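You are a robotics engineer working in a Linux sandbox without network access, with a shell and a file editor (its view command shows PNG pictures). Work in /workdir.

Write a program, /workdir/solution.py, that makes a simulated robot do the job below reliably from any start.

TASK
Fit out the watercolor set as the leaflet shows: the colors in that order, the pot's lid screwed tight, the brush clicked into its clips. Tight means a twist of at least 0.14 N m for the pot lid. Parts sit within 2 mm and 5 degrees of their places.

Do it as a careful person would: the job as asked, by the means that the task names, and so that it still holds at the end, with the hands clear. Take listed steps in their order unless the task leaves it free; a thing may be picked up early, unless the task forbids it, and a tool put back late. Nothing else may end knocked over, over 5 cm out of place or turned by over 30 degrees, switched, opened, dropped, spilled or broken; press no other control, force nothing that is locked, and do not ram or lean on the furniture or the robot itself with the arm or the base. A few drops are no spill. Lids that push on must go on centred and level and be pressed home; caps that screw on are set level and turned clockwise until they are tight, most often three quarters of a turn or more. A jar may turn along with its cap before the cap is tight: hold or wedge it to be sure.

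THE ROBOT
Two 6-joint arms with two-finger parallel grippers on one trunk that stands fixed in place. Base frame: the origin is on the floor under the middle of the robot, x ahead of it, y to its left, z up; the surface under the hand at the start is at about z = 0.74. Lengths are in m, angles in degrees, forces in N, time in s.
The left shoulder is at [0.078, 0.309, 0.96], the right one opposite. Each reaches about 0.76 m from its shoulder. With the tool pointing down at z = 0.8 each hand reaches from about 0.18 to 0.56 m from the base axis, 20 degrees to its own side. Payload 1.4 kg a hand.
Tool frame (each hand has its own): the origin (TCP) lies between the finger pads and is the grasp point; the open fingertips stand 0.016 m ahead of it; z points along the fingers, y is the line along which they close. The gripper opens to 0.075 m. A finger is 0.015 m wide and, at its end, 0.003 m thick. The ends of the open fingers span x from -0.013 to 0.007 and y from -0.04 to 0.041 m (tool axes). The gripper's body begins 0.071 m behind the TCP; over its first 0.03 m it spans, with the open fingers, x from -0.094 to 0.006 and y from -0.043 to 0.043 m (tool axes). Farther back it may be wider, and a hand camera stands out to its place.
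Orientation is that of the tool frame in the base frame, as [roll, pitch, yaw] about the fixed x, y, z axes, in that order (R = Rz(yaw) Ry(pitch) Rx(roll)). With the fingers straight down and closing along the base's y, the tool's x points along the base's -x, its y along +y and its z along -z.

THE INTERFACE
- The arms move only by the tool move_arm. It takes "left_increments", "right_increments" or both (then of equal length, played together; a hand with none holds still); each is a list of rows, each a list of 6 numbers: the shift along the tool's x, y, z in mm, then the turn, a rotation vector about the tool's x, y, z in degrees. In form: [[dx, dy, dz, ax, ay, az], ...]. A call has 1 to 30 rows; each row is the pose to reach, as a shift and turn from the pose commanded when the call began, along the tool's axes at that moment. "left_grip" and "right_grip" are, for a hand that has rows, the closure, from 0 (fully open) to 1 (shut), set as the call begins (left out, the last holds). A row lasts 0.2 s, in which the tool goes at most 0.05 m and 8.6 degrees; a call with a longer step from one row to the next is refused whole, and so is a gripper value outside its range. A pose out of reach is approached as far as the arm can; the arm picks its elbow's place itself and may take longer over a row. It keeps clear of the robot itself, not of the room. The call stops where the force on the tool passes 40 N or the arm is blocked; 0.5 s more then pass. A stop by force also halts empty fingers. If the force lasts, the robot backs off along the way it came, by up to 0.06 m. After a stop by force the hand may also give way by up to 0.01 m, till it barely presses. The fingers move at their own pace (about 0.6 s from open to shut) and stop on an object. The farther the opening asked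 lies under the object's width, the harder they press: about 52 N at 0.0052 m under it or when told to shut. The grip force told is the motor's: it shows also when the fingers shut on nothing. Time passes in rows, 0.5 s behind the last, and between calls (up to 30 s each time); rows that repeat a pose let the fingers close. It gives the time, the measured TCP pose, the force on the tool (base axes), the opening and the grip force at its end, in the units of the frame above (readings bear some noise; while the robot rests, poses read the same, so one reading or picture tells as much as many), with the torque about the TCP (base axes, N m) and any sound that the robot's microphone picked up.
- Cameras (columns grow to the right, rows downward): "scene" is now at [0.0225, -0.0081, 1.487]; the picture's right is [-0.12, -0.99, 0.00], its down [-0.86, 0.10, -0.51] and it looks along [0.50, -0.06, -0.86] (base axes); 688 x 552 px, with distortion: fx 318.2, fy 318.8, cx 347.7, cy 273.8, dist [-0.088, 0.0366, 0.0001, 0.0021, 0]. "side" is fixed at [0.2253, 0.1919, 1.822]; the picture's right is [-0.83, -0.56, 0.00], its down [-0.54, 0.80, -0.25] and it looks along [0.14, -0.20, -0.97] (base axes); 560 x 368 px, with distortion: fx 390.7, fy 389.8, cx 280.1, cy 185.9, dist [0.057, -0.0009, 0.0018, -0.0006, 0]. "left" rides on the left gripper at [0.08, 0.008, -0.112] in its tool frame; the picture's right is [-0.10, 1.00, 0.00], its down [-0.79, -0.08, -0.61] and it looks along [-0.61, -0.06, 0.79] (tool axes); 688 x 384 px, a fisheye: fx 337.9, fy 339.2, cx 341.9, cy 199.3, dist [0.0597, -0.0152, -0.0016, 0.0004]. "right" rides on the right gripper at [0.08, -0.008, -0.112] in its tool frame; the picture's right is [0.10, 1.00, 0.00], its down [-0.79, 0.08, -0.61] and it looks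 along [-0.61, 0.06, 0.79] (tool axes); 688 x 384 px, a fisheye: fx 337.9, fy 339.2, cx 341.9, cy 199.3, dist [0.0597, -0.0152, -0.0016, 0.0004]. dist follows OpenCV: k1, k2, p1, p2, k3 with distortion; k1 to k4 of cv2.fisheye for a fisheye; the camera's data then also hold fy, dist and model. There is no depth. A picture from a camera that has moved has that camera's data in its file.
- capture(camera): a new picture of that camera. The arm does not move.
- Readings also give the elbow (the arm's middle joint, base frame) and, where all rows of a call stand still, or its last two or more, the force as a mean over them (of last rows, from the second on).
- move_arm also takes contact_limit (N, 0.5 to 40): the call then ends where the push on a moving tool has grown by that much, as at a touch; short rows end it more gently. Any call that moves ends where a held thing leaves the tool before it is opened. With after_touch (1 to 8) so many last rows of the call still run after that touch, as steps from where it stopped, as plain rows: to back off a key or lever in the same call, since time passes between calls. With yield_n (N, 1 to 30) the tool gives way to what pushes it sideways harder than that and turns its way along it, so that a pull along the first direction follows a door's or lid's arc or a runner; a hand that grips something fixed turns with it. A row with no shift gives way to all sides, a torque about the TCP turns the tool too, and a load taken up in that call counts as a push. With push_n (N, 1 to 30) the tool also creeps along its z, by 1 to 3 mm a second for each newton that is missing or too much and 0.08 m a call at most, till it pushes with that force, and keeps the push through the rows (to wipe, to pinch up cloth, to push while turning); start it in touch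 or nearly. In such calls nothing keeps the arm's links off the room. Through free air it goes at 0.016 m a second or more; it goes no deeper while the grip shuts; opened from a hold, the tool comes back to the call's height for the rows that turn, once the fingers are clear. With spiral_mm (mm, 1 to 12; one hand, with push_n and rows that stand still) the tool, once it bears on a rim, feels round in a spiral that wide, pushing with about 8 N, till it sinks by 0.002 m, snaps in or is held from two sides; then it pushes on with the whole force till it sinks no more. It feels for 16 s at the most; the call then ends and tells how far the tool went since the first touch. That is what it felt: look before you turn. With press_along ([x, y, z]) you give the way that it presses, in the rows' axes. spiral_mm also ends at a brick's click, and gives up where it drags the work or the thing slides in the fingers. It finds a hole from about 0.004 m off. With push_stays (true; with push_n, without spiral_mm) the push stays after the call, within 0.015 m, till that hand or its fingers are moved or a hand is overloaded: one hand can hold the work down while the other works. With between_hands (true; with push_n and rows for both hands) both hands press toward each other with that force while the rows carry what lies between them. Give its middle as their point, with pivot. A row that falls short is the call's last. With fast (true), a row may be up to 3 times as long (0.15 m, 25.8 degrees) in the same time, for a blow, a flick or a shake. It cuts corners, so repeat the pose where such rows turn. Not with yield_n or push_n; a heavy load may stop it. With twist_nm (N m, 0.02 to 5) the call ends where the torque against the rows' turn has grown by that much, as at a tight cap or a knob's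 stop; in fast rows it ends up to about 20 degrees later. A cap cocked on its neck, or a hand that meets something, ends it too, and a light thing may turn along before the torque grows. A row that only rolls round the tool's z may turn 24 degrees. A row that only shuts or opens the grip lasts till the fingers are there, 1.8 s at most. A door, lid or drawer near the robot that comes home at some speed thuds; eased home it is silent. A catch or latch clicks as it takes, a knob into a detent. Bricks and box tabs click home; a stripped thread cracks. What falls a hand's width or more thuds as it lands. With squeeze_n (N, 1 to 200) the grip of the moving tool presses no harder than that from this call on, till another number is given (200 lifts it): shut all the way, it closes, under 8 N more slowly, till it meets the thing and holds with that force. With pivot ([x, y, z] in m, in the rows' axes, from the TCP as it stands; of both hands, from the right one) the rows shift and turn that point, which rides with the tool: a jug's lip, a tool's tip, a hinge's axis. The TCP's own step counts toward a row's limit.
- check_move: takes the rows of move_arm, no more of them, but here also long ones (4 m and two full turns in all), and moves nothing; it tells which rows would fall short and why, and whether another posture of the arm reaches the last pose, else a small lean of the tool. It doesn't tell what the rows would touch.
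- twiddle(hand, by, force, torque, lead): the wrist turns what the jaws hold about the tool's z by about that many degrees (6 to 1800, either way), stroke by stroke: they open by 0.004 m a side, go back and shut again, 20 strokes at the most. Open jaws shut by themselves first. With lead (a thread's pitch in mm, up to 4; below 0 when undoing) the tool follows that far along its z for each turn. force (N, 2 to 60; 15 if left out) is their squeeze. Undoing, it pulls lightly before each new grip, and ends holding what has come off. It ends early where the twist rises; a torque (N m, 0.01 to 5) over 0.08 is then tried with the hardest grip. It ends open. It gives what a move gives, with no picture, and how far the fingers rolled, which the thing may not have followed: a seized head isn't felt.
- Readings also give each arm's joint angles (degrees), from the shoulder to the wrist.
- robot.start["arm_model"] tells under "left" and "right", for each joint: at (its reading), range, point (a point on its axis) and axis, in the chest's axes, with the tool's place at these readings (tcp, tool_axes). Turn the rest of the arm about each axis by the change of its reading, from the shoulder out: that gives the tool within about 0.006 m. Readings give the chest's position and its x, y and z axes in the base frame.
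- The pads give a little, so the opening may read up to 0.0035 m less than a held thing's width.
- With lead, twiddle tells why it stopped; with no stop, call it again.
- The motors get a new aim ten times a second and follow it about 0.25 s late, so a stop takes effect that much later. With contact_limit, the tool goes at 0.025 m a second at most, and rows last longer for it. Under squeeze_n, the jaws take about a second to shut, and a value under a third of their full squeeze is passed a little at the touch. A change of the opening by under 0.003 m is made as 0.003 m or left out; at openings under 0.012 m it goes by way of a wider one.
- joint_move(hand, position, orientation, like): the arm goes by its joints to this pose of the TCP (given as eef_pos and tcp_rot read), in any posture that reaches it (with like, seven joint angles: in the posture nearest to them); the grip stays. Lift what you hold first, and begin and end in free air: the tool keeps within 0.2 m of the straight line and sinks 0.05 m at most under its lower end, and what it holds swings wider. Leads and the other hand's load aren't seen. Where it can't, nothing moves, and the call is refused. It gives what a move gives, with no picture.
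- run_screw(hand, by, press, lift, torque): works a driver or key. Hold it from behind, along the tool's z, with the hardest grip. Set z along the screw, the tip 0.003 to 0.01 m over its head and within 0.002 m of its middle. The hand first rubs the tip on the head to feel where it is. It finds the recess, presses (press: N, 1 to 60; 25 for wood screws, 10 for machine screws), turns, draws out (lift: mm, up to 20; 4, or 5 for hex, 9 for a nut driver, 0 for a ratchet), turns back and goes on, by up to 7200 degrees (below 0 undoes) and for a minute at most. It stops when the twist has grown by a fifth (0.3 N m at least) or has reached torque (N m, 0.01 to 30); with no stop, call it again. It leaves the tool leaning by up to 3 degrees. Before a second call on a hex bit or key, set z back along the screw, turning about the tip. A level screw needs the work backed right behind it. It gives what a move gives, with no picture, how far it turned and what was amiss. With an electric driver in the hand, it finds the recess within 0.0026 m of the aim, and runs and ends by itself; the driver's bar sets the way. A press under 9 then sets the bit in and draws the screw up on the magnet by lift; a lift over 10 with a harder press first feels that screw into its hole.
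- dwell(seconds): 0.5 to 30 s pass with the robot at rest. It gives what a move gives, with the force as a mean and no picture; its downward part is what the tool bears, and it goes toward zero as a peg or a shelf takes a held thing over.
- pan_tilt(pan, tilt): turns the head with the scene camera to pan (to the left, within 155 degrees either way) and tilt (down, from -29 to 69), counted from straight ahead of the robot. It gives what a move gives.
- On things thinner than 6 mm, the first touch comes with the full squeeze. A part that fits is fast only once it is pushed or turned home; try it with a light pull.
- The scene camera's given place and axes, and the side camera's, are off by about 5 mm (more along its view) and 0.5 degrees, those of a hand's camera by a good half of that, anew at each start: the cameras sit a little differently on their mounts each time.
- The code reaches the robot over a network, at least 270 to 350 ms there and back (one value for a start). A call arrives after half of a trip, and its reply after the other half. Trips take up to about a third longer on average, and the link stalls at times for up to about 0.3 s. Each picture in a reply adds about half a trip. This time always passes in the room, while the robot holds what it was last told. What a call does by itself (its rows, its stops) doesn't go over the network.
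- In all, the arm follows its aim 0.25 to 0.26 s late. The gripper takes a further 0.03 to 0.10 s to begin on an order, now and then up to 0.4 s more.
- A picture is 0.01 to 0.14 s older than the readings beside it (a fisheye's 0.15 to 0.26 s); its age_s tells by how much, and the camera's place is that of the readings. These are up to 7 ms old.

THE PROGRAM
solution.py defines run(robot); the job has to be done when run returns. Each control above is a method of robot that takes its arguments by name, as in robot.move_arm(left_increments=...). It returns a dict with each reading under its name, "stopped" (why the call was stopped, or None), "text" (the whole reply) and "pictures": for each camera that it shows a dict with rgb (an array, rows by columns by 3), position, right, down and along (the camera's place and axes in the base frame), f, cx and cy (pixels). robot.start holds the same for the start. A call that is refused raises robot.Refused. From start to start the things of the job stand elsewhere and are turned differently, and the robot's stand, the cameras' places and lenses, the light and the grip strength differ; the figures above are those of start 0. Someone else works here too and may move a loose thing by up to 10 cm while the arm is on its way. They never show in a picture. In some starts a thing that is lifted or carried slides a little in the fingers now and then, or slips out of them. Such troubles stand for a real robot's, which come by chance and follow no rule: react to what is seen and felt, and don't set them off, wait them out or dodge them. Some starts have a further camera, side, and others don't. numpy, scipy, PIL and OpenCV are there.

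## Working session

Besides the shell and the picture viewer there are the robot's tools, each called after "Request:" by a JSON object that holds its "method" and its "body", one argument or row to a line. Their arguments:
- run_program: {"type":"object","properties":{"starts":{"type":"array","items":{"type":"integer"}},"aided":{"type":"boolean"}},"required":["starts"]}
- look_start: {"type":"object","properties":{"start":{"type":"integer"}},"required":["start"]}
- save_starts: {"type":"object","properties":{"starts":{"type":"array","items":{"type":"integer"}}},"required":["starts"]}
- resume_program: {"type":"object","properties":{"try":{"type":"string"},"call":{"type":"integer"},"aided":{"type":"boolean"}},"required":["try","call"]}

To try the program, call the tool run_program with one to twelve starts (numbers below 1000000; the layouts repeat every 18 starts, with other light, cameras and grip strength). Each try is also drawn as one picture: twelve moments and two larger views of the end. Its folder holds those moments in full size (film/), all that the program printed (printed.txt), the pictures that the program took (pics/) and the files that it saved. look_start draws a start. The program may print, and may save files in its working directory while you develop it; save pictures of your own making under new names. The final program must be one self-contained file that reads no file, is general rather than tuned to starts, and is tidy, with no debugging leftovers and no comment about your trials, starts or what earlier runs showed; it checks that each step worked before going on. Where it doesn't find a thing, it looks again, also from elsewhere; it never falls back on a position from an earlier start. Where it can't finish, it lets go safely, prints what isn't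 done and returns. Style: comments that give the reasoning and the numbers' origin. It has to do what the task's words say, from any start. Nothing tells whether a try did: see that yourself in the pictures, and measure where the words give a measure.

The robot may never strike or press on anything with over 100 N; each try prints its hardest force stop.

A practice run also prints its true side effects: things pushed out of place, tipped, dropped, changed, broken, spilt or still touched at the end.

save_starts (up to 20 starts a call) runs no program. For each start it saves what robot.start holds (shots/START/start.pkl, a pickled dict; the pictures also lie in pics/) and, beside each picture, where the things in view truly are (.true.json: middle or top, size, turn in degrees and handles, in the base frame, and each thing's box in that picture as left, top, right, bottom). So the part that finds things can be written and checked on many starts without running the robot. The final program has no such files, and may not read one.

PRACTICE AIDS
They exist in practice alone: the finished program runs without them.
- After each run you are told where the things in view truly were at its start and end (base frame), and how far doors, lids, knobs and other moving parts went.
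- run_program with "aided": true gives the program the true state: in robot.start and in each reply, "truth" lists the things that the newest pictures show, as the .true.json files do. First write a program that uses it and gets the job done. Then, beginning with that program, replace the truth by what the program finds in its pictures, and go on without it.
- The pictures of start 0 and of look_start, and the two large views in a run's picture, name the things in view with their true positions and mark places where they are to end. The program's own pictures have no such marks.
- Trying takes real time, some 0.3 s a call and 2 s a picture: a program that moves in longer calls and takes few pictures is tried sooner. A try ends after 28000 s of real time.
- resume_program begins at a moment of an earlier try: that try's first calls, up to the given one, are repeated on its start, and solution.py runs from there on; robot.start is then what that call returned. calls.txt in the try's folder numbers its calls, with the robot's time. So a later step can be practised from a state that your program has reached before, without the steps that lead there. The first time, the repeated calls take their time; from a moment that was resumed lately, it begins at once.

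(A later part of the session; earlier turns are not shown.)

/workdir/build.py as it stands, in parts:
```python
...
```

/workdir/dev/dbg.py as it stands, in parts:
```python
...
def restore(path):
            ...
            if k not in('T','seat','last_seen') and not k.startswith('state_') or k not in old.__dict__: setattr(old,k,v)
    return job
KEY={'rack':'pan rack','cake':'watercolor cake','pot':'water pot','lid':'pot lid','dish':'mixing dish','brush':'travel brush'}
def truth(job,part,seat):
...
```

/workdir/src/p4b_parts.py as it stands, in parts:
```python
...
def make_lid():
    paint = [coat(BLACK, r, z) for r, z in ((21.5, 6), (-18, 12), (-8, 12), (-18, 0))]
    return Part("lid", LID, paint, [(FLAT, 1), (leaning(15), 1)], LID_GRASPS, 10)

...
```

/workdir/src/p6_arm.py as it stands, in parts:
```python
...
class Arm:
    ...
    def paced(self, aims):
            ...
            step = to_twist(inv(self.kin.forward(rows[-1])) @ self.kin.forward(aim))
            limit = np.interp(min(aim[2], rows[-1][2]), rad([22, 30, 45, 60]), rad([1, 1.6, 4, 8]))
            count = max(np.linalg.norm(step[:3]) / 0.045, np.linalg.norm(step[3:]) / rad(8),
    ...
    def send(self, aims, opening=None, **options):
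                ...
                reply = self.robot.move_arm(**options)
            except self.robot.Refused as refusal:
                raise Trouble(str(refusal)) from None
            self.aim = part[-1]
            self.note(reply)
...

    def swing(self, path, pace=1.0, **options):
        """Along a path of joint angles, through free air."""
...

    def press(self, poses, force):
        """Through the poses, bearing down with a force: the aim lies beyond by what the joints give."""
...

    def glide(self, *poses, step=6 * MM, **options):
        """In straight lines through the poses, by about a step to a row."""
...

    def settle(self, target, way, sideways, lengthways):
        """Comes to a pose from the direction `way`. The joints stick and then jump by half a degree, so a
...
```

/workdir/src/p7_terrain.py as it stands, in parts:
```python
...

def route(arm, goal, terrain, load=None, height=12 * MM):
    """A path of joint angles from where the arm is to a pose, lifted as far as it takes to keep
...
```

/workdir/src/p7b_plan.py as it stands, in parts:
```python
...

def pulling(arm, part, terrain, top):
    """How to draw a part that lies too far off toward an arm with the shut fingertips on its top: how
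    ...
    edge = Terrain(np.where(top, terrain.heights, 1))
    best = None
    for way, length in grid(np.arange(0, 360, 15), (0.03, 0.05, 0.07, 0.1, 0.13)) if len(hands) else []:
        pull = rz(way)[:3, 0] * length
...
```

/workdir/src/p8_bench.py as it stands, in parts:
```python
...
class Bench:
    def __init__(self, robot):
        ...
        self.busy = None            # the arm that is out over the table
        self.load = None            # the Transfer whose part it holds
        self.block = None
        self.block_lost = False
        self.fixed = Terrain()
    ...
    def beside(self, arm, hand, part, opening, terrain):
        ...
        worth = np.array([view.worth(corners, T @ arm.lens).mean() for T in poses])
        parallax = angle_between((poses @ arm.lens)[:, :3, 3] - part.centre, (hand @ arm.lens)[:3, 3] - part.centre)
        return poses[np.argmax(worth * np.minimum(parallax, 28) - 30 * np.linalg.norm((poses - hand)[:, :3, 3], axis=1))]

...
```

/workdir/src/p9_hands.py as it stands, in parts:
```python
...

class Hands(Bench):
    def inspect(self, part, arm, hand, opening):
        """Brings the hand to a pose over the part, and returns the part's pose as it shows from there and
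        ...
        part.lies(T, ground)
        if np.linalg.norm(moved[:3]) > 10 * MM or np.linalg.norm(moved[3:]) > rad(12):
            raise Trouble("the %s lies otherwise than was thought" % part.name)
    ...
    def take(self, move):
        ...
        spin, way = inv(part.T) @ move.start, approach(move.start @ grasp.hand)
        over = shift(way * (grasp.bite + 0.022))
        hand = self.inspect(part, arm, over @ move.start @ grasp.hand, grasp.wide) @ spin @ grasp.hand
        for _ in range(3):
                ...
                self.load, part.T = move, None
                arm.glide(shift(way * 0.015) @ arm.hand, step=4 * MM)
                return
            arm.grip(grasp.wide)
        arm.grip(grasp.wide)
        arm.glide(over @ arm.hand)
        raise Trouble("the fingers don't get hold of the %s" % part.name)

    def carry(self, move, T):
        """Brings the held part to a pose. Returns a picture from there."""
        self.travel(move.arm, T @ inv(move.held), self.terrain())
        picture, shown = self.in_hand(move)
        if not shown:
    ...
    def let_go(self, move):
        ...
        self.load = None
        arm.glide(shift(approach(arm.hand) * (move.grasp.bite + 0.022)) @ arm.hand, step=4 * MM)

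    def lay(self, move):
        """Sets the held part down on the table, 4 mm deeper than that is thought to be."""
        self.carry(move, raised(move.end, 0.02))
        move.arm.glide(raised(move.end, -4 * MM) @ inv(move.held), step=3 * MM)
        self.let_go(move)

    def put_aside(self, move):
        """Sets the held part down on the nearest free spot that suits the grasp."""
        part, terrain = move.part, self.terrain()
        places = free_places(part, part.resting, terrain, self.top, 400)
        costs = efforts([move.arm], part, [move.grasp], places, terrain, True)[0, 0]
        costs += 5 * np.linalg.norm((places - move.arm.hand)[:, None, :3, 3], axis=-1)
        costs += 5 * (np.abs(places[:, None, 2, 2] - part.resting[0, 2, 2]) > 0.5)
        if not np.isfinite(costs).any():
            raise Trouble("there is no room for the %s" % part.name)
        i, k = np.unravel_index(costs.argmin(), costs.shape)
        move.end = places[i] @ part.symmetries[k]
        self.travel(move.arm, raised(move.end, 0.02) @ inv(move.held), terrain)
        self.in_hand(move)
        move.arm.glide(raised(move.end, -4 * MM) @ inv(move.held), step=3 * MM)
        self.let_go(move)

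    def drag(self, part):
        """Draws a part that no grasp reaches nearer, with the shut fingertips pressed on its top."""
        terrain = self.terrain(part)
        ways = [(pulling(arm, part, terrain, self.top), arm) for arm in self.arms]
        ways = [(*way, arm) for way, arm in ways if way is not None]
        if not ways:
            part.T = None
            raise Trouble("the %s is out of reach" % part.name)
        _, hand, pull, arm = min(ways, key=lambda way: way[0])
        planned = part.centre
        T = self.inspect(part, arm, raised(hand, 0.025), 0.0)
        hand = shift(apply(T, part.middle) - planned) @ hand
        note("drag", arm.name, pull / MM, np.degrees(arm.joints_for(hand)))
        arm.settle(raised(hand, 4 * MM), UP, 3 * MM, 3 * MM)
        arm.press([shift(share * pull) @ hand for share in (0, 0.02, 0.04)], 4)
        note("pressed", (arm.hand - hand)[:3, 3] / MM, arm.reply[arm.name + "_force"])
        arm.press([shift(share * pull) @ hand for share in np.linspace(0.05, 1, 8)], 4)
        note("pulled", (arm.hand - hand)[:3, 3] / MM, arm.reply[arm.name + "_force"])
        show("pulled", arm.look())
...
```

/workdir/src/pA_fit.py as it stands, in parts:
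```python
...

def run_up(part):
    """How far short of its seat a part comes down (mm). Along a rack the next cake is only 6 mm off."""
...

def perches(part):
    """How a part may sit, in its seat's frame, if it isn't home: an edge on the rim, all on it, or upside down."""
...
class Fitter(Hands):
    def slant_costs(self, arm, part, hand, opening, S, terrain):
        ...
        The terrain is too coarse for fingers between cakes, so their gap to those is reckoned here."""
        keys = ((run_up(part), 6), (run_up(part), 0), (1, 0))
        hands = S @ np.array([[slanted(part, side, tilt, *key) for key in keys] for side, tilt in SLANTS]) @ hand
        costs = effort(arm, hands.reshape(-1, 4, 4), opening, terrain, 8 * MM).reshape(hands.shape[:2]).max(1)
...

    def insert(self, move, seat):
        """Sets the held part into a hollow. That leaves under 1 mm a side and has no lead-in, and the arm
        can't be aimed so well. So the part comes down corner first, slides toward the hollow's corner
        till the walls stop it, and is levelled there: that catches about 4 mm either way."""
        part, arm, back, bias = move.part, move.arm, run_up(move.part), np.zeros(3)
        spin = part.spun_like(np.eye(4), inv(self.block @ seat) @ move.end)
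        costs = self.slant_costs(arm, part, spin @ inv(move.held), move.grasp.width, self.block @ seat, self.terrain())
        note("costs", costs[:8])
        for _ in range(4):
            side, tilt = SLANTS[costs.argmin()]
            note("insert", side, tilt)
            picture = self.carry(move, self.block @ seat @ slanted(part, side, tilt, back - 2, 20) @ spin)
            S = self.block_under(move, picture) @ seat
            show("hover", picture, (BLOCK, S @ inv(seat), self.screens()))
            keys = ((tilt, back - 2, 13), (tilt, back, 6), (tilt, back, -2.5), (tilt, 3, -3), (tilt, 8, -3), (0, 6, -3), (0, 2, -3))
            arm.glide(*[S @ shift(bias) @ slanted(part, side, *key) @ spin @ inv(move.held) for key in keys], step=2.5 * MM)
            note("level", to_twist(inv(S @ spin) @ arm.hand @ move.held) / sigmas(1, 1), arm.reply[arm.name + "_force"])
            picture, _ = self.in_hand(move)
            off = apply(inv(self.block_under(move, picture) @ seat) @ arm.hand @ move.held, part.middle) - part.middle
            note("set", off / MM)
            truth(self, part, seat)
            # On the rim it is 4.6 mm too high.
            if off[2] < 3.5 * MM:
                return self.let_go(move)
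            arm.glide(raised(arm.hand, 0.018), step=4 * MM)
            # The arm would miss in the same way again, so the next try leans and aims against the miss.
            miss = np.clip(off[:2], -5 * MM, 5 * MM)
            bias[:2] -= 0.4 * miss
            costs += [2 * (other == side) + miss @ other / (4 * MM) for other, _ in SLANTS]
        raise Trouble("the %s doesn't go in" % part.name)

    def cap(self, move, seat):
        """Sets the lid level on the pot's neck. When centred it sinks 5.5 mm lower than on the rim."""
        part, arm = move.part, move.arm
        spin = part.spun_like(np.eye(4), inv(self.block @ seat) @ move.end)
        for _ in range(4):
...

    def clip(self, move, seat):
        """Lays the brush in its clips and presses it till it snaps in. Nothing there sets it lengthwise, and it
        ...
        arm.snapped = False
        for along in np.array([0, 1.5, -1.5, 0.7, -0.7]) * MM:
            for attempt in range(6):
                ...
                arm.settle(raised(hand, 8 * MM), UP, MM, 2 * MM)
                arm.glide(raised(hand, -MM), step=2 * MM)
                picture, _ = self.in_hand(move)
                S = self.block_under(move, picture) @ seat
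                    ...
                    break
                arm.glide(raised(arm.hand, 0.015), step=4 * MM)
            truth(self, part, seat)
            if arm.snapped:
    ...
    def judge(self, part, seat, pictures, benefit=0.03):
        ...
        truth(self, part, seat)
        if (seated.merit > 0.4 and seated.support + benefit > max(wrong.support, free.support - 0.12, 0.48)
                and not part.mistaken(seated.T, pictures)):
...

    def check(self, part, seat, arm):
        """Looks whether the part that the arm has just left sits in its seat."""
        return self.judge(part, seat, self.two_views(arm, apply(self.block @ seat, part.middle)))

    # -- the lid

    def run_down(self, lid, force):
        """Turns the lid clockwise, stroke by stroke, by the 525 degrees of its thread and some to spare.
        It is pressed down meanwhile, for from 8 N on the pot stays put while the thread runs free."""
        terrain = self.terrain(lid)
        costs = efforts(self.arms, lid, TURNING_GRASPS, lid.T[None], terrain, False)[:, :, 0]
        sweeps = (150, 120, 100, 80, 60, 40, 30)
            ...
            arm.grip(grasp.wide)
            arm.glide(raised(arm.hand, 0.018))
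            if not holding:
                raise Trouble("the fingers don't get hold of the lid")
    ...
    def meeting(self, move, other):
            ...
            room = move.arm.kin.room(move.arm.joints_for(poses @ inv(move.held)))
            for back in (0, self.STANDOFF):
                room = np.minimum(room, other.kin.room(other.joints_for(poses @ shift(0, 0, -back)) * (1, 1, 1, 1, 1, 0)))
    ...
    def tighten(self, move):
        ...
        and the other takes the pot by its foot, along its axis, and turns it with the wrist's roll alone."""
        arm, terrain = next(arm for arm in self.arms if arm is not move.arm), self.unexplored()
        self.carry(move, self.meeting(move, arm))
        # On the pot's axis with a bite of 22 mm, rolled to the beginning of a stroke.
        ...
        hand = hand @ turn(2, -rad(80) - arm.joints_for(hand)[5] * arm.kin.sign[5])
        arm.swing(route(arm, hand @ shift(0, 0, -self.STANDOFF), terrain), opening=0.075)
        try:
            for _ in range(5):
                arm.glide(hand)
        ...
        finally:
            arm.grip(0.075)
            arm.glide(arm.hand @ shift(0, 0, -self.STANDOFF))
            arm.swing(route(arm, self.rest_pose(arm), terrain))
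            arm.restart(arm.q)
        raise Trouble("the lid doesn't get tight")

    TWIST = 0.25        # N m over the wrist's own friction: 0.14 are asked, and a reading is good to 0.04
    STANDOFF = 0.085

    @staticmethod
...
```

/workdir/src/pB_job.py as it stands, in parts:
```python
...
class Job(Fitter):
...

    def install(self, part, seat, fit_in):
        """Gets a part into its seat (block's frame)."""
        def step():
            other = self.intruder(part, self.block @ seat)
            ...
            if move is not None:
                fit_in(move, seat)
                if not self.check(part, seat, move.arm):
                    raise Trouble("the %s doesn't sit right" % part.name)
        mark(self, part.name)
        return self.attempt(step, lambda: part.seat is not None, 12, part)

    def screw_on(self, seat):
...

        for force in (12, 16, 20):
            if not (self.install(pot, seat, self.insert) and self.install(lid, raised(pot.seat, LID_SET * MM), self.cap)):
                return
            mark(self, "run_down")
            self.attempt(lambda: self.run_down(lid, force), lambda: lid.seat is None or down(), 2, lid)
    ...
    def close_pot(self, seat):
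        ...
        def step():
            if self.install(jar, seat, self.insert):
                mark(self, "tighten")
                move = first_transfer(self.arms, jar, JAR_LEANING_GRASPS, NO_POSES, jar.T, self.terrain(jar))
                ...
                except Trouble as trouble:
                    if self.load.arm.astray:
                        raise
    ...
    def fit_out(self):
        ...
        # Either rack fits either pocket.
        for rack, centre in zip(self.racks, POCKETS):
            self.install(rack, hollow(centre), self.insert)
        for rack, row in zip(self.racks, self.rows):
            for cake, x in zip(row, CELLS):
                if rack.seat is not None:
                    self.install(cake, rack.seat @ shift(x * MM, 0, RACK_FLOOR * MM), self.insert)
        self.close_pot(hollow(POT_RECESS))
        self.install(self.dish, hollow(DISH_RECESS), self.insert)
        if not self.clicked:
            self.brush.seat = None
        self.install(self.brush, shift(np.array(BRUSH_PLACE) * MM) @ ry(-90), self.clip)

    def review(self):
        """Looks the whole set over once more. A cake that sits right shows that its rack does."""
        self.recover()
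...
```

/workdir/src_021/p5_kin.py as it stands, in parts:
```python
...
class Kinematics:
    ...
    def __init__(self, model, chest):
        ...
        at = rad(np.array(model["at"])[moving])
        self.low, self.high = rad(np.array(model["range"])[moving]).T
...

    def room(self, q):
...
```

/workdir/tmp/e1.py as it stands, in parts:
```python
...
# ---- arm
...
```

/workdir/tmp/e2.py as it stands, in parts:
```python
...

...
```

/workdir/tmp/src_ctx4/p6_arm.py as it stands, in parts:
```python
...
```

```bash
cd /workdir && grep -n "\.low\b\|\.high\b" src/*.py; python - <<'E'
import sys; sys.path.insert(0,'tmp')
from sub import *
# kinematics: soft limits
sub('p5_kin.py','''        self.low, self.high = rad(np.array(model["range"])[moving]).T
''','''        # Toward the stretched elbow (14 degrees) the joints' friction alone reads as the 40 N that stop
        # a move. So the elbow's end is put at 32 degrees, which costs 6 mm of reach.
        low, high = np.array(model["range"])[moving].T
        self.low = rad(np.maximum(low, [-95, -60, 32, -88, 12, -118]))
        self.high = rad(np.minimum(high, [95, 118, 168, 88, 168, 118]))
''')
swap('p5_kin.py','    def room(',None,'''    def room(self, q):
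        """Degrees to the nearest end of a joint."""
        return np.nan_to_num(np.degrees(np.minimum(q - self.low, self.high - q).min(-1)), nan=-99.0)
''')
# arm
swap('p6_arm.py','    def swing(','    def press(','''    def swing(self, path, **options):
        """Along a path of joint angles, through free air."""
        rows = self.rows(self.leads(path))
        self.send(np.vstack([rows, rows[-1]]), **options)
        self.learn(0.35)

''')
swap('p6_arm.py','    def glide(','    def settle(','''    def follow(self, path):
        """Row by row along a path of the links' angles, which trail the motors' by the play."""
        ways = [self.way]
        for gap in np.diff(np.vstack([self.q - self.PLAY * self.way, path]), axis=0):
            ways.append(np.where(np.abs(gap) > rad(0.03), np.sign(gap), ways[-1]))
        aims = self.leads(path + self.PLAY * ways[1:])
        self.send(np.vstack([aims, aims[-1]]))

    def glide(self, *poses, step=6 * MM):
        """In straight lines through the poses, by about a step to a row."""
        line = [self.hand]
        for target in poses:
            twist = to_twist(inv(line[-1]) @ target)
            count = int(np.hypot(np.linalg.norm(twist[:3]), 0.05 * np.linalg.norm(twist[3:])) / step) + 1
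            line += list(line[-1] @ from_twist(np.arange(1, count + 1)[:, None] / count * twist))
        path = self.joints_for(np.array(line[1:]))
        if self.kin.room(path).min() < min(-5, self.kin.room(self.q) - 1):
            raise Trouble("that is out of the %s arm's reach" % self.name)
        self.follow(path)

    def lift(self, height, way=UP):
        """Draws the hand off, which must always be possible: at the end of a joint it leans as it goes."""
        goal, ends = shift(way * height) @ self.hand, (self.kin.low, self.kin.high)
        q = least_squares(lambda q: to_twist(inv(goal) @ self.hand_at(q)) / sigmas(1, 1), np.clip(self.q, *ends), bounds=ends).x
        self.follow(np.linspace(self.q, q, int(height / (4 * MM)) + 2)[1:])

''')
sub('p6_arm.py','''        except self.robot.Refused as refusal:
            raise Trouble(str(refusal)) from None
        self.aim, self.astray = q, False''','''            self.aim = q
        except self.robot.Refused:
            pass                    # nothing has moved, and the aim is as it was
        self.astray = False''')
sub('p6_arm.py',"np.interp(min(aim[2], rows[-1][2]), rad([22, 30, 45, 60]), rad([1, 1.6, 4, 8]))","np.interp(min(aim[2], rows[-1][2]), rad([30, 45, 60]), rad([1.6, 4, 8]))")
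sub('p7_terrain.py',"def route(arm, goal, terrain, load=None, height=12 * MM):","def route(arm, goal, terrain, load=None, height=15 * MM):")
# beside
sub('p8_bench.py','''        parallax = angle_between((poses @ arm.lens)[:, :3, 3] - part.centre, (hand @ arm.lens)[:3, 3] - part.centre)
''','''        # A long part's edges tell its depth only if the second view lies to its side.
        length = part.T[:3, np.ptp(part.corners, axis=0).argmax()] * (part.radius > 0.05)
        sights = (np.r_[hand[None], poses] @ arm.lens)[:, :3, 3] - part.centre
        sights -= np.outer(sights @ length, length)
        parallax = angle_between(sights[1:], sights[0])
''')
# hands
sub('p9_hands.py',"def inspect(self, part, arm, hand, opening):","def inspect(self, part, arm, hand, opening, leeway=1):")
sub('p9_hands.py',"if np.linalg.norm(moved[:3]) > 10 * MM or np.linalg.norm(moved[3:]) > rad(12):","if np.linalg.norm(moved[:3]) > leeway * 10 * MM or np.linalg.norm(moved[3:]) > leeway * rad(12):")
sub('p9_hands.py',"                arm.glide(shift(way * 0.015) @ arm.hand, step=4 * MM)\n                return\n","                return arm.lift(0.015, way)\n")
sub('p9_hands.py','''        over = shift(way * (grasp.bite + 0.022))
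        hand = self.inspect(part, arm, over @ move.start @ grasp.hand, grasp.wide) @ spin @ grasp.hand''','''        over = shift(way * (grasp.bite + 0.022)) @ move.start @ grasp.hand
        hand = self.inspect(part, arm, over, grasp.wide) @ spin @ grasp.hand''')
sub('p9_hands.py',"        arm.glide(over @ arm.hand)\n","        arm.lift(grasp.bite + 0.022, way)\n")
sub('p9_hands.py','''    def carry(self, move, T):
        """Brings the held part to a pose. Returns a picture from there."""
        self.travel(move.arm, T @ inv(move.held), self.terrain())
''','''    def carry(self, move, T, straight=False):
        """Brings the held part to a pose. Returns a picture from there."""
        if straight:
            move.arm.glide(T @ inv(move.held))
        else:
            self.travel(move.arm, T @ inv(move.held), self.terrain())
''')
sub('p9_hands.py',"        arm.glide(shift(approach(arm.hand) * (move.grasp.bite + 0.022)) @ arm.hand, step=4 * MM)","        arm.lift(move.grasp.bite + 0.022, approach(arm.hand))")
swap('p9_hands.py','    def lay(',None,'''    def lay(self, move):
        """Sets the held part down on the table, 4 mm deeper than that is thought to be."""
        arm = move.arm
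        self.travel(arm, raised(move.end, 0.02) @ inv(move.held), self.terrain())
        self.in_hand(move)
        arm.glide(raised(move.end, -4 * MM) @ inv(move.held), step=3 * MM)
        self.let_go(move)

    def put_aside(self, move):
        """Sets the held part down on a free spot nearby: flat if the arm can, else tilted as it is held."""
        part, arm, terrain, grasp = move.part, move.arm, self.terrain(), copy(move.grasp)
        grasp.hand = inv(move.held)
        for ways in (part.resting, spun(pose((arm.hand @ move.held)[:3, :3])[None], 30)):
            places = free_places(part, ways, terrain, self.top, 400)
            costs = efforts([arm], part, [grasp], places, terrain, True)[0, 0]
            costs += 5 * np.linalg.norm((places - arm.hand)[:, None, :3, 3], axis=-1)
            costs += 5 * (np.abs(places[:, None, 2, 2] - part.resting[0, 2, 2]) > 0.5)
            costs += part.setbacks * self.chance.random((len(places), 1))
            if np.isfinite(costs).any():
                i, k = np.unravel_index(costs.argmin(), costs.shape)
                move.end = places[i] @ part.symmetries[k]
                return self.lay(move)
        raise Trouble("there is no room for the %s" % part.name)

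    def drag(self, part):
        """Draws a part that no grasp reaches nearer, with the shut fingertips pressed on its top."""
        terrain = self.terrain(part)
        ways = [(pulling(arm, self.arms, part, terrain, self.top), arm) for arm in self.arms]
        ways = [(*way, arm) for way, arm in ways if way is not None]
        if not ways:
            part.T = None
            raise Trouble("the %s is out of reach" % part.name)
        _, hand, pull, arm = min(ways, key=lambda way: way[0])
        planned = part.centre
        T = self.inspect(part, arm, raised(hand, 0.025), 0.0)
        hand = shift(apply(T, part.middle) - planned) @ hand
        note("drag", arm.name, pull / MM, np.degrees(arm.joints_for(hand)))
        arm.settle(raised(hand, 4 * MM), UP, 3 * MM, 3 * MM)
        arm.press([shift(share * pull) @ hand for share in (0, 0.02, 0.04)], 4)
        arm.press([shift(share * pull) @ hand for share in np.linspace(0.05, 1, 8)], 4)
        note("pulled", (arm.hand - hand)[:3, 3] / MM, arm.reply[arm.name + "_force"])
        part.lies(shift(pull - PULL_SLACK * unit(pull)) @ T, terrain)
        arm.lift(0.03)
        self.inspect(part, arm, arm.hand, 0.0, leeway=np.inf)

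    def withdraw(self, arm):
        """Takes the arm that has lent a hand back to its rest."""
        arm.grip(0.075)
        arm.lift(STANDOFF, -arm.hand[:3, 2])
        arm.swing(route(arm, self.rest_pose(arm), self.unexplored()))
        arm.restart(arm.q)
        self.helper = None

    def recover(self):
        """Makes ready for a new attempt: the hands empty and clear, their aims and the block's place known."""
        arm, move = self.busy, self.load
        if self.helper is not None:
            self.withdraw(self.helper)
        if move is not None and arm.opening < move.grasp.width - 5 * MM:
            move.part.last_seen, self.load = arm.hand[:3, 3], None
        if arm is not None and arm.astray:
            if self.load is None and arm.opening > 5 * MM:
                arm.send([arm.aim], arm.opening + 8 * MM)
            arm.lift(0.035)
            arm.restart(arm.q)
        if self.block_lost:
            self.find_block()
        if self.load is not None:
            self.put_aside(move)
''')
sub('p9_hands.py',"class Hands(Bench):","STANDOFF = 0.085    # from this far back the second hand comes to a part that the first holds\n\n\nclass Hands(Bench):")
sub('p8_bench.py',"        self.load = None            # the Transfer whose part it holds\n","        self.load = None            # the Transfer whose part it holds\n        self.helper = None          # the other arm, while it is out too\n")
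swap('p7b_plan.py','def pulling(',None,'''PULL_SLACK = 0.025      # a drawn part falls this far short: the joints give and the fingertips slip


def pulling(arm, arms, part, terrain, top):
    """How an arm can draw a part that lies too far off, with the shut fingertips on its top: how near
    to either arm that brings it, the hand's pose and the pull. None if it can't bring it nearer."""
    corners = apply(part.T, part.corners)
    # A long part is drawn by its nearer end, so that it swings round to point at the arm.
    spots = apply(part.T, part.middle + np.outer((-1, 1), np.maximum(np.ptp(part.corners, axis=0) / 2 - 0.028, 0)))
    spot = np.r_[min(spots, key=lambda p: np.linalg.norm(p - arm.kin.foot))[:2], corners[:, 2].max()]
    yaw, pitch, roll = grid(heading(spot - arm.kin.foot) + np.arange(-30, 31, 10), np.arange(20, 69, 3), np.arange(-105, 106, 15)).T
    hands = hand_pose((0, 0, 0), yaw, pitch, roll)
    tips, body = hand_points(0, arm.side)
    placed = apply(hands, tips)
    hands[:, :3, 3] = spot - placed[np.arange(len(hands)), placed[..., 2].argmin(1)]
    hands = hands[(arm.kin.room(arm.joints_for(hands)) > 0) & (terrain.clearance(hands, body, 4 * MM) > 4 * MM)]

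    def remoteness(point):
        """Within 0.57 m of an arm's foot there are grasps enough."""
        return max(min(np.linalg.norm((point - other.kin.foot)[:2]) for other in arms), 0.57)

    edge = Terrain(np.where(top, terrain.heights, 1))
    best = remoteness(part.centre) - 5 * MM, None, None
    for way, length in grid(np.arange(0, 360, 7.5), (0.02, 0.035, 0.05, 0.07, 0.1, 0.14, 0.18, 0.23)) if len(hands) else []:
        along = rz(way)[:3, 0]
        left = remoteness(part.centre + length * along) + 0.05 * length
        steps = shifts(np.linspace(0.15, 1, 7)[:, None] * length * along)
        if left >= best[0] or edge.under(apply(steps @ part.T, footprint(part)), 2 * MM).max() > corners[:, 2].min() + 4 * MM:
            continue
        steps = shifts(np.linspace(0, 1, 6)[:, None] * (length + PULL_SLACK) * along)
        room = np.minimum(arm.kin.room(arm.joints_for(hands)), arm.kin.room(arm.joints_for(steps[-1] @ hands)))
        clear = np.min([terrain.clearance(step @ hands, body, 4 * MM) for step in steps], 0)
        ease = np.minimum(room, (clear - 4 * MM) / MM)
        if ease.max() > 0:
            best = left, hands[ease.argmax()], steps[-1, :3, 3]
    return None if best[1] is None else best
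''')
# fitting
swap('pA_fit.py','def run_up(','def perches(','''def entry(part):
    """How far short of its seat a part comes down, and how far it is driven on beyond it (mm).
    Along a rack the next cake is only 6 mm off. The lid goes over the pot's neck and not into a hollow,
    so it comes the other way round, and more gently, for the pot is light."""
    if part.shape is LID:
        return np.array([4.5, 4.5]), -3.2
    return np.array([-3 if part.shape is CAKE else -4.5, -4.5]), 8


''')
sub('pA_fit.py',"        keys = ((run_up(part), 6), (run_up(part), 0), (1, 0))\n","        back, on = entry(part)\n        keys = ((back, 6), (back, 0), (on / 8, 0))\n")
swap('pA_fit.py','    def insert(','    def clip(','''    def insert(self, move, seat):
        """Sets the held part into a hollow. That leaves under 1 mm a side and has no lead-in, and the arm
        can't be aimed so well. So the part comes down corner first, slides toward the hollow's corner
        till the walls stop it, and is levelled there: that catches about 4 mm either way."""
        part, arm, bias = move.part, move.arm, np.zeros(3)
        back, on = entry(part)
        spin = part.spun_like(np.eye(4), inv(self.block @ seat) @ move.end)
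        costs = self.slant_costs(arm, part, spin @ inv(move.held), move.grasp.width, self.block @ seat, self.terrain())
        note("costs", costs[:8])
        for attempt in range(4):
            side, tilt = SLANTS[costs.argmin()]
            note("insert", side, tilt)
            picture = self.carry(move, self.block @ seat @ slanted(part, side, tilt, back - on / 4, 21) @ spin, attempt > 0)
            S = self.block_under(move, picture) @ seat
            show("hover", picture, (BLOCK, S @ inv(seat), self.screens()))
            keys = ((tilt, back - on / 4, 13), (tilt, back, 6), (tilt, back, -2.5), (tilt, 0.4 * on, -3), (tilt, on, -3),
                    (0, 0.75 * on, -3), (0, 0.25 * on, -3))
            arm.glide(*[S @ shift(bias) @ slanted(part, side, *key) @ spin @ inv(move.held) for key in keys], step=2.5 * MM)
            note("level", to_twist(inv(S @ spin) @ arm.hand @ move.held) / sigmas(1, 1), arm.reply[arm.name + "_force"])
            picture, _ = self.in_hand(move)
            T = inv(self.block_under(move, picture) @ seat) @ arm.hand @ move.held
            off = apply(T, part.middle) - part.middle
            note("set", off / MM, "tilt %.0f" % angle_between(T[:3, 2], UP))
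            truth(self, part, seat)
            # On the rim it is 4.6 mm too high, or more. A height that stays doubtful is left to the closer look.
            if off[2] < (3.3 + 0.4 * attempt) * MM and angle_between(T[:3, 2], UP) < 9:
                return self.let_go(move)
            arm.lift(0.02)
            # The arm would miss in the same way again, so the next try leans and aims against the miss.
            miss = np.clip(off[:2], -5 * MM, 5 * MM)
            bias[:2] -= 0.4 * miss
            costs += [2 * (other == side) + np.sign(on) * miss @ other / (4 * MM) for other, _ in SLANTS]
        raise Trouble("the %s doesn't go in" % part.name)

''')
sub('pA_fit.py',"for along in np.array([0, 1.5, -1.5, 0.7, -0.7]) * MM:","for along in np.array([0, 2.5, -2.5, 5, -5, 1, -1]) * MM:")
sub('pA_fit.py',"                arm.glide(raised(hand, -MM), step=2 * MM)\n","                arm.glide(raised(hand, -2.5 * MM), step=2 * MM)\n")
sub('pA_fit.py',"                arm.glide(raised(arm.hand, 0.015), step=4 * MM)\n            truth","                arm.lift(0.012)\n            truth")
sub('pA_fit.py',"            arm.glide(raised(arm.hand, 0.015), step=4 * MM)\n        raise","            arm.lift(0.012)\n        raise")
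sub('pA_fit.py',"            arm.glide(raised(arm.hand, 0.018))\n","            arm.lift(0.018)\n")
swap('pA_fit.py','    def check(','    # -- the lid','''    def check(self, part, seat, arm):
        """Looks whether the part that the arm has just left sits in its seat, and its neighbours still in theirs."""
        spot = apply(self.block @ seat, part.middle)
        pictures = self.two_views(arm, spot)
        seated = self.judge(part, seat, pictures)
        for other in self.parts:
            if other is not part and other.seat is not None and other.shape is not RACK and np.linalg.norm(other.centre - spot) < 0.03:
                self.judge(other, other.seat, pictures, 0.15)
        return seated

''')
sub('pA_fit.py',"for back in (0, self.STANDOFF):","for back in (0, STANDOFF):")
sub('pA_fit.py',"        arm.swing(route(arm, hand @ shift(0, 0, -self.STANDOFF), terrain), opening=0.075)\n        try:\n","        path = route(arm, hand @ shift(0, 0, -STANDOFF), self.unexplored())\n        try:\n            self.helper = arm\n            arm.swing(path, opening=0.075)\n")
sub('pA_fit.py',"        arm, terrain = next(arm for arm in self.arms if arm is not move.arm), self.unexplored()\n","        arm = next(arm for arm in self.arms if arm is not move.arm)\n")
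sub('pA_fit.py','''            arm.grip(0.075)
            arm.glide(arm.hand @ shift(0, 0, -self.STANDOFF))
            arm.swing(route(arm, self.rest_pose(arm), terrain))
            arm.restart(arm.q)
''','''            self.withdraw(arm)
''')
sub('pA_fit.py',"    STANDOFF = 0.085\n","")
# job
sub('pB_job.py','''    def install(self, part, seat, fit_in):
        """Gets a part into its seat (block's frame)."""
''','''    def install(self, part, seat, base=None):
        """Gets a part into its seat (block's frame), as long as the part that bears the seat is in its own."""
''')
sub('pB_job.py',"                fit_in(move, seat)\n","                (self.clip if part is self.brush else self.insert)(move, seat)\n")
sub('pB_job.py',"        return self.attempt(step, lambda: part.seat is not None, 12, part)\n","        self.attempt(step, lambda: part.seat is not None or base is not None and base.seat is None, 16, part)\n        return part.seat is not None and (base is None or base.seat is not None)\n")
sub('pB_job.py','''        for force in (12, 16, 20):
            if not (self.install(pot, seat, self.insert) and self.install(lid, raised(pot.seat, LID_SET * MM), self.cap)):
                return
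''','''        for force in (12, 16, 20):
            if not (self.install(pot, seat) and self.install(lid, raised(pot.seat, LID_SET * MM), pot)):
                continue
''')
sub('pB_job.py',"            if self.install(jar, seat, self.insert):","            if self.install(jar, seat):")
sub('pB_job.py',"                    if self.load.arm.astray:","                    if move.arm.astray or self.helper is not None:")
sub('pB_job.py',"            self.install(jar, seat, self.insert)\n","            self.install(jar, seat)\n")
swap('pB_job.py',"        for rack, centre in zip(self.racks, POCKETS):","    def review(",'''        for rack, centre in zip(self.racks, POCKETS):
            self.install(rack, hollow(centre))
        for rack, row in zip(self.racks, self.rows):
            # The second pass is for a cake that its neighbour has unseated.
            for cake, x in 2 * list(zip(row, CELLS)):
                if rack.seat is not None:
                    self.install(cake, rack.seat @ shift(x * MM, 0, RACK_FLOOR * MM))
        self.close_pot(hollow(POT_RECESS))
        self.install(self.dish, hollow(DISH_RECESS))
        if not self.clicked:
            self.brush.seat = None
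        self.install(self.brush, shift(np.array(BRUSH_PLACE) * MM) @ ry(-90))

''')
sub('p4b_parts.py','[(FLAT, 1), (leaning(15), 1)], LID_GRASPS, 10)','[(FLAT, 1), (leaning(15), 1)], LID_GRASPS, 10, 45)')
E
python build.py; grep -n "pace" src/*.py | head; cat dev/smoke.py
```

```text
src/p5_kin.py:13:        self.low, self.high = rad(np.array(model["range"])[moving]).T
src/p5_kin.py:71:        low = np.maximum(self.low, rad([-95, -60, 20, -88, 12, -118]))
src/p5_kin.py:72:        high = np.minimum(self.high, rad([95, 118, 168, 88, 168, 118]))
2552 lines
src/p2_shape.py:13:        steps = np.linspace(0, 1, 4)[:, None, None, None]
src/p2_shape.py:99:            a = np.linspace(0, 2 * np.pi, max(8, int(2 * np.pi * r / step)), endpoint=False)
src/p2_shape.py:105:            places = np.linspace(-reach, reach, int(2 * reach / step) + 1)
src/p3_models.py:80:                points = a + np.linspace(0.12, 0.88, 8)[:, None] * (b - a)
src/p4b_parts.py:129:        steps = np.linspace(-1.5, 1.5, 5) * MM
src/p6_arm.py:107:    def paced(self, aims):
src/p6_arm.py:116:            rows += list(np.linspace(rows[-1], aim, int(count) + 2)[1:])
src/p6_arm.py:122:        aims = self.paced(aims)
src/p6_arm.py:141:    def rows(self, aims, pace=1.0):
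src/p6_arm.py:142:        """Fills a path of joint aims out to rows of at most pace times 35 mm and 7 degrees, of the
"""runs the job's code on an ideal arm with stale pictures, to shake out plain errors"""
import sys; sys.path.insert(0,'/workdir/dev')
from dbg import *
import dbg, glob
class Fake:
    class Refused(Exception): pass
    def __init__(s): s.n=0; s.last={}; s.job=None
    def reply(s,T):
        r=dict(stopped=None,clock=1.,heard='snap' if s.n%7==0 else None)
        for a in s.job.arms:
            P=T.get(a.name,a.kin.forward(a.aim))
            r[a.name+'_eef_pos']=P[:3,3]; r[a.name+'_tcp_rot']=Rotation.from_matrix(P[:3,:3]).as_euler('xyz',degrees=True)
            r[a.name+'_opening']=s.open; r[a.name+'_force']=[0,0,0]; r[a.name+'_ft_torque']=list(-a.hand[:3,2]*s.tq)
        return r
    open=.075; tq=0; width=.02
    def move_arm(s,**k):
        s.n+=1; T={}
        for a in s.job.arms:
            if a.name+'_increments' in k:
                rows=np.array(k[a.name+'_increments']); assert len(rows)<=30
                T[a.name]=a.kin.forward(a.aim)@from_twist(rows[-1]*sigmas(1,1))
            if a.name+'_grip' in k:
                s.open=max(.075*(1-k[a.name+'_grip']),s.width)
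                if s.width==.037 and s.open==.037: s.tq=.4
                else: s.tq=0
        return s.reply(T)
    def joint_move(s,hand,position,orientation): return s.reply({hand:pose(Rotation.from_euler('xyz',orientation,degrees=True).as_matrix(),position)})
f=Fake(); R[0]=f; F[0]=sys.stdout; lib.show=lambda *a:None; lib.mark=lambda *a:None; lib.truth=lambda *a:None
for ck in sys.argv[1:]:
    job=restore(ck); f.job=job
    for a in job.arms: a.snapped=False
    def look(a):
        a.picture=copy(a.picture); a.picture.T=a.hand@a.lens; return a.view(a.opening)
    Arm.look=look
    Job.sight=lambda s,p,sc:s.block
    real=Hands.inspect
    def insp(s,part,arm,hand,opening):
        T=part.T; seat=part.seat
        try: real(s,part,arm,hand,opening)
        except Trouble as t: print('inspect:',t)
        part.T=T; return T
    Job.inspect=insp
    rin=Hands.in_hand
    def inh(s,move):
        h=move.held; p,_=rin(s,move); move.held=h; return p,True
    Job.in_hand=inh
    rj=Fitter.judge
    def judge(s,part,seat,pictures,benefit=.03):
        rj(s,part,seat,pictures,benefit); part.T=s.block@seat; part.seat=seat; return True
    Job.judge=judge
    rt=Hands.take
    def take(s,move): f.width=move.grasp.width-MM; return rt(s,move)
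    Job.take=take
    rg=Fitter.tighten
    def tighten(s,move): f.width=.037; r=rg(s,move); f.width=move.grasp.width-MM; return r
    Job.tighten=tighten
    rr=Fitter.run_down
    def rd(s,lid,force): f.width=.042; return rr(s,lid,force)
    Job.run_down=rd
    t=time.time(); job.fit_out(); job.review(); job.finish(); print(job.undone(),time.time()-t)
```

```bash
cd /workdir && export OMP_NUM_THREADS=1 && sed -i 's/def insp(s,part,arm,hand,opening):/def insp(s,part,arm,hand,opening,leeway=1):/; s/    job=restore(ck); f.job=job/    job=restore(ck); f.job=job/' dev/smoke.py && python - <<'E'
s=open('dev/dbg.py').read()
if 'job.helper' not in s:
    s=s.replace("    return job\nKEY","    job.helper=job.__dict__.get('helper')\n    for a in job.arms: a.kin.low=np.maximum(a.kin.low,rad([-95,-60,32,-88,12,-118])); a.kin.high=np.minimum(a.kin.high,rad([95,118,168,88,168,118]))\n    return job\nKEY")
    open('dev/dbg.py','w').write(s)
E
cat > dev/y2.py <<'E'
"""neighbour judging on saved check pictures"""
import sys; sys.path.insert(0,'/workdir/dev')
from dbg import *
import glob,re
out=[]
lib.note=lambda *a:out.append(a); lib.show=lambda *a:None; lib.truth=lambda *a:None
class Z: n=0; last={}
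R[0]=Z()
for d in sorted(glob.glob('runs/'+sys.argv[1])):
    N=open(d+'/notes.txt').read().split('\n'); cks=sorted(glob.glob(d+'/ck_*'))
    for l,l2,l3 in zip(N,N[1:],N[2:]):
        m=re.match(r'\[(\d+)\] JUDGE (.*?cake|lid) seated',l)
        if not m or 'MARK' not in l3 or 'rack' in l3: continue
        n=int(m[1]); ck=d+'/ck_%04d.pkl'%n
        if ck not in cks: continue
        job=restore(ck); part=[q for q in job.parts+[job.lid] if q.name==m[2]][0]
        if part.seat is None or part not in job.parts: continue
        ps=[load(d+'/raw/%04d_judge%d.pkl'%(n,k))[0] for k in (0,1)]
        for o in job.parts:
            if o is not part and o.seat is not None and o.shape is not RACK and np.linalg.norm(o.centre-part.centre)<.03:
                out.clear(); t=time.time(); ok=job.judge(o,o.seat,ps,.15)
                if not ok or o.shape is POT: print(d[-7:],n,part.name,'->',o.name,ok,*out[0][2:4],'%.1fs'%(time.time()-t))
                else: print('.',end='')
E
(timeout 500 python dev/y2.py '027_start[34][0-3,7,9]' > tmp/a.txt 2>&1 & timeout 500 python dev/y2.py '027_start[45][4680]' > tmp/b.txt 2>&1; wait); cat tmp/a.txt tmp/b.txt | cut -c1-190
```

```text
...start37 543 lid -> pot True seated 0.60/0.85 wrong 8 0.75 free 0.37/0.33 [   0.4   -3.5   54.4 -165.4   54.9    0. ] 0.7s
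......start39 485 lid -> pot True seated 0.50/0.79 wrong 5 0.77 free 0.50/0.81 [ 0.1  0.5 -0.   0.2 -0.1 -0. ] 0.7s
......start41 438 lid -> pot True seated 0.48/0.85 wrong 8 0.72 free 0.31/0.34 [   4.6   -0.3   55.9   -2.6 -171.3   -0. ] 0.7s
......start42 488 lid -> pot True seated 0.54/0.80 wrong 5 0.73 free 0.38/0.38 [ 1.  -0.7  8.9  3.9 -4.5 -0. ] 0.7s
......start43 515 lid -> pot True seated 0.50/0.82 wrong 6 0.73 free 0.35/0.41 [ 0.5  0.7 11.   5.3  3.2  0. ] 0.7s
......start47 350 lid -> pot True seated 0.44/0.84 wrong 6 0.79 free 0.27/0.33 [-0.7  2.1 11.5  6.  -1.9 -0. ] 0.7s
....start49 363 green cake -> blue cake False seated 0.51/0.37 wrong 0 0.70 free 0.78/0.75 [-4.6 -0.7  3.  -0.3 17.1 -4.7] 0.6s
start49 427 brown cake -> green cake False seated 0.54/0.47 wrong 0 0.68 free 0.67/0.68 [-5.4  0.5  3.4  1.1 14.9 -0.1] 0.6s
......start44 443 lid -> pot True seated 0.52/0.80 wrong 8 0.63 free 0.31/0.29 [ -2.9  -0.3  54.8  26.2 172.5   0. ] 0.7s
........start48 501 lid -> pot True seated 0.45/0.67 wrong 4 0.69 free 0.44/0.68 [-0.2 -0.  -0.1  0.6 -0.8 -0. ] 0.7s
......
```

```bash
cd /workdir && export OMP_NUM_THREADS=1 && python - <<'E'
import sys; sys.path.insert(0,'tmp')
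from sub import *
sub('pA_fit.py',"if (seated.merit > 0.4 and seated","if (seated.merit + benefit > 0.43 and seated")
E
python build.py; cat > dev/y3.py <<'E'
import sys; sys.path.insert(0,'/workdir/dev')
from y1 import *
import glob
ims=[]
for run in sys.argv[1:]:
    job=restore(sorted(glob.glob('runs/%s/ck_*'%run))[0]); arrows=[]
    for part in job.parts:
        for k in range(5):
            if part.T is None: print(run,part.name,'unknown'); break
            terrain=job.terrain(part); e=efforts(job.arms,part,part.grasps,part.T[None],terrain,False)
            if np.isfinite(e.min()):
                if k or e.min()>3.5: print(run,part.name,'effort %.1f'%e.min(),part.centre*1e3)
                break
            t=time.time(); ways=[(pulling(a,job.arms,part,terrain,job.top),a) for a in job.arms]; ways=[(*w,a) for w,a in ways if w is not None]
            if not ways: print(run,part.name,'STUCK',part.centre*1e3); break
            left,hand,pull,arm=min(ways,key=lambda w:w[0]); print(run,part.name,'drag',arm.name,pull*1e3,'%.3f'%left,np.degrees(arm.joints_for(hand)),'%.1fs'%(time.time()-t))
            arrows.append((part.centre,part.centre+pull)); part.T=shift(pull-PULL_SLACK*unit(pull))@part.T
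    ims.append(plot(job,arrows,1))
cv2.imwrite('tmp/a.png',np.vstack([np.hstack(ims[i:i+2]) for i in range(0,len(ims),2)]))
E
python dev/y3.py 027_start37 027_start49 027_start48 027_start41; timeout 400 python dev/smoke.py runs/023_start0/ck_0493.pkl 2>&1 | tail -3 | cut -c1-200
```

```text
2552 lines
027_start37 rack drag left [-36.4 -87.8   0. ] 0.685 [  23.7   81.2   42.8    2.7   73.8 -103.8] 0.3s
027_start37 rack effort 7.0 [705.  -80.  746.5]
027_start37 purple cake effort 6.6 [ 721.3 -158.8  747. ]
027_start37 lid effort 3.7 [ 624.3 -475.2  746.5]
027_start49 rack drag left [-57.8  75.4   0. ] 0.669 [ 23.   77.8  44.7   7.2  86.  -94.8] 0.5s
027_start49 rack effort 3.6 [689.2  83.2 746.5]
027_start48 pink cake drag left [-33.3 252.8   0. ] 0.628 [ 18.2  73.9  46.7  18.8 101.1  90. ] 0.2s
027_start48 pink cake effort 2.4 [676.7 306.3 747. ]
027_start48 purple cake drag right [ -78.5 -189.4    0. ] 0.595 [ 25.3  74.6  46.3  14.2 112.6  83.9] 0.4s
027_start48 purple cake effort 1.1 [ 636.4 -196.4  747. ]
027_start41 rack effort 3.8 [627.1  17.7 746.5]
027_start41 lid effort 4.3 [ 726.3 -246.8  746.5]
[621] JUDGE dish seated 0.15/0.16 wrong 7 0.19 free 0.21/0.24 [16.3 -5.9 -6.8  7.7 -7.8 -0. ] [ 1.4 -1.6  0.1  0.  -0.   2. ]
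[621] JUDGE brush seated 0.04/0.25 wrong 0 0.25 free 0.02/0.29 [-2.8  4.1 68.3 14.1  1.7 -0. ] [-0.1 -2.1  1.7  1.5  0.   0. ]
[] 21.454136610031128
```

```bash
cd /workdir && export OMP_NUM_THREADS=1 && python - <<'E'
import sys; sys.path.insert(0,'tmp')
from sub import *
sub('p7b_plan.py',"    # A long part is drawn by its nearer end, so that it swings round to point at the arm.\n","    # A long part is drawn by its nearer end.\n")
sub('p7b_plan.py',"    best = remoteness(part.centre) - 5 * MM, None, None\n","    best = None\n")
sub('p7b_plan.py','''        left = remoteness(part.centre + length * along) + 0.05 * length
        steps = shifts(np.linspace(0.15, 1, 7)[:, None] * length * along)
        if left >= best[0] or edge''','''        gain = remoteness(part.centre) - remoteness(part.centre + length * along)
        cost, steps = 0.12 * length - gain, shifts(np.linspace(0.15, 1, 7)[:, None] * length * along)
        if gain < 6 * MM or best is not None and cost >= best[0]:
            continue
        if edge''')
sub('p7b_plan.py',"            best = left, hands[ease.argmax()], steps[-1, :3, 3]\n    return None if best[1] is None else best","            best = cost, hands[ease.argmax()], steps[-1, :3, 3]\n    return best")
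sub('p7b_plan.py','''with the shut fingertips on its top: how near
    to either arm that brings it, the hand's pose and the pull. None if it can't bring it nearer."""''','''with the shut fingertips on its top: the cost,
    the hand's pose and the pull. None if it can't bring it nearer to either arm."""''')
sub('p7b_plan.py','''"""Within 0.57 m of an arm's foot there are grasps enough."""''','''"""Within 0.6 m of an arm's foot there are grasps enough."""''')
sub('p7b_plan.py',"for other in arms), 0.57)","for other in arms), 0.6)")
E
python build.py; python dev/y3.py 027_start37 027_start49 027_start48 027_start41 | grep drag; grep -H "inspect pot\|inspect lid\|inspect dish" runs/027_start*/notes.txt | sed 's/runs.027_start//; s/.notes.txt:/ /' | awk '$6<0.6 || $7<0.55 || $NF<736' | cut -c1-120; cat dev/ov.py | head -30
```

```text
2554 lines
027_start37 rack drag left [-36.4 -87.8   0. ] -0.040 [  23.7   81.2   42.8    2.7   73.8 -103.8] 0.4s
027_start49 rack drag left [-57.8  75.4   0. ] -0.051 [ 23.   77.8  44.7   7.2  86.  -94.8] 0.4s
027_start48 pink cake drag left [-33.3 252.8   0. ] -0.039 [ 18.2  73.9  46.7  18.8 101.1  90. ] 0.3s
027_start48 purple cake drag right [ -78.5 -189.4    0. ] -0.078 [ 25.3  74.6  46.3  14.2 112.6  83.9] 0.4s
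39 [363] inspect pot merit 0.62 0.62 [  4.   -1.3  -8.2 173.8  46.9  -0. ] foot 731.8
39 [368] inspect pot merit 0.65 0.47 [-2.6 -1.   6.3 -0.  -0.   0. ] foot 733.7
39 [402] inspect pot merit 0.52 0.34 [ 3.6  2.6 14.7  0.  -0.  -0. ] foot 725.3
39 [417] inspect pot merit 0.65 0.44 [ -1.5  -0.8  -5.8 177.4  30.6   0. ] foot 734.2
39 [450] inspect lid merit 0.32 0.12 [-1.5 -0.1 -3.   0.   0.   0. ] foot 737.0
39 [599] inspect dish merit 0.53 0.59 [-0.6  1.4 -1.1  0.   0.   0. ] foot 746.9
41 [550] inspect dish merit 0.58 0.77 [-1.3  0.6 -0.2  0.   0.   0. ] foot 747.8
44 [589] inspect dish merit 0.33 0.08 [ 3.5  0.4 -4.4  0.   0.   0. ] foot 739.7
48 [674] inspect dish merit 0.01 0.06 [-10.7 -21.8   0.4   0.    0.   -0. ] foot 748.4
50 [366] inspect pot merit 0.57 0.44 [  4.6  -9.2 -16.8  -0.    0.    0. ] foot 723.2
50 [371] inspect pot merit 0.61 0.27 [-7.2  7.6  2.   0.  -0.  -0. ] foot 742.0
50 [385] inspect pot merit 0.64 0.39 [4.4 2.8 0.6 0.  0.  0. ] foot 740.6
import sys,cv2,glob,numpy as np
sys.path.insert(0,'/workdir/dev')
from dbg import *
# ov.py run cols scale [x0,y0,x1,y1 (in picture px) | full] n...
d=glob.glob('/workdir/runs/'+sys.argv[1]+'*')[0]; cols=int(sys.argv[2]); sc=float(sys.argv[3]); crop=None; ims=[]; bare=False
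for n in sys.argv[4:]:
    if ',' in n: crop=list(map(int,n.split(','))); continue
    if n=='full': crop=None; continue
    if n=='bare': bare=True; continue
    if '_start' in n: d=glob.glob('/workdir/runs/'+n)[0]; continue
    for f in sorted(glob.glob(d+'/raw/%04d_*'%int(n))):
        p,items,_=load(f); im=draw(p,[] if bare else items,sc)[:,:,::-1].copy()
        if crop: im=im[int(crop[1]*sc):int(crop[3]*sc),int(crop[0]*sc):int(crop[2]*sc)].copy()
        cv2.putText(im,f.split('/')[-1][:-4],(4,18),0,.6,(0,0,255),2); ims.append(im)
H=max(i.shape[0] for i in ims);W=max(i.shape[1] for i in ims)
ims=[cv2.copyMakeBorder(i,0,H-i.shape[0],0,W-i.shape[1],0) for i in ims]
while len(ims)%cols: ims.append(ims[0]*0)
cv2.imwrite('/workdir/tmp/a.png',np.vstack([np.hstack(ims[i:i+cols]) for i in range(0,len(ims),cols)]))
```

```bash
cd /workdir && python dev/ov.py 027_start39 4 0.95 210,60,490,340 363 402 450 027_start50 366 371 027_start44 589
```

```text
(no output)
```

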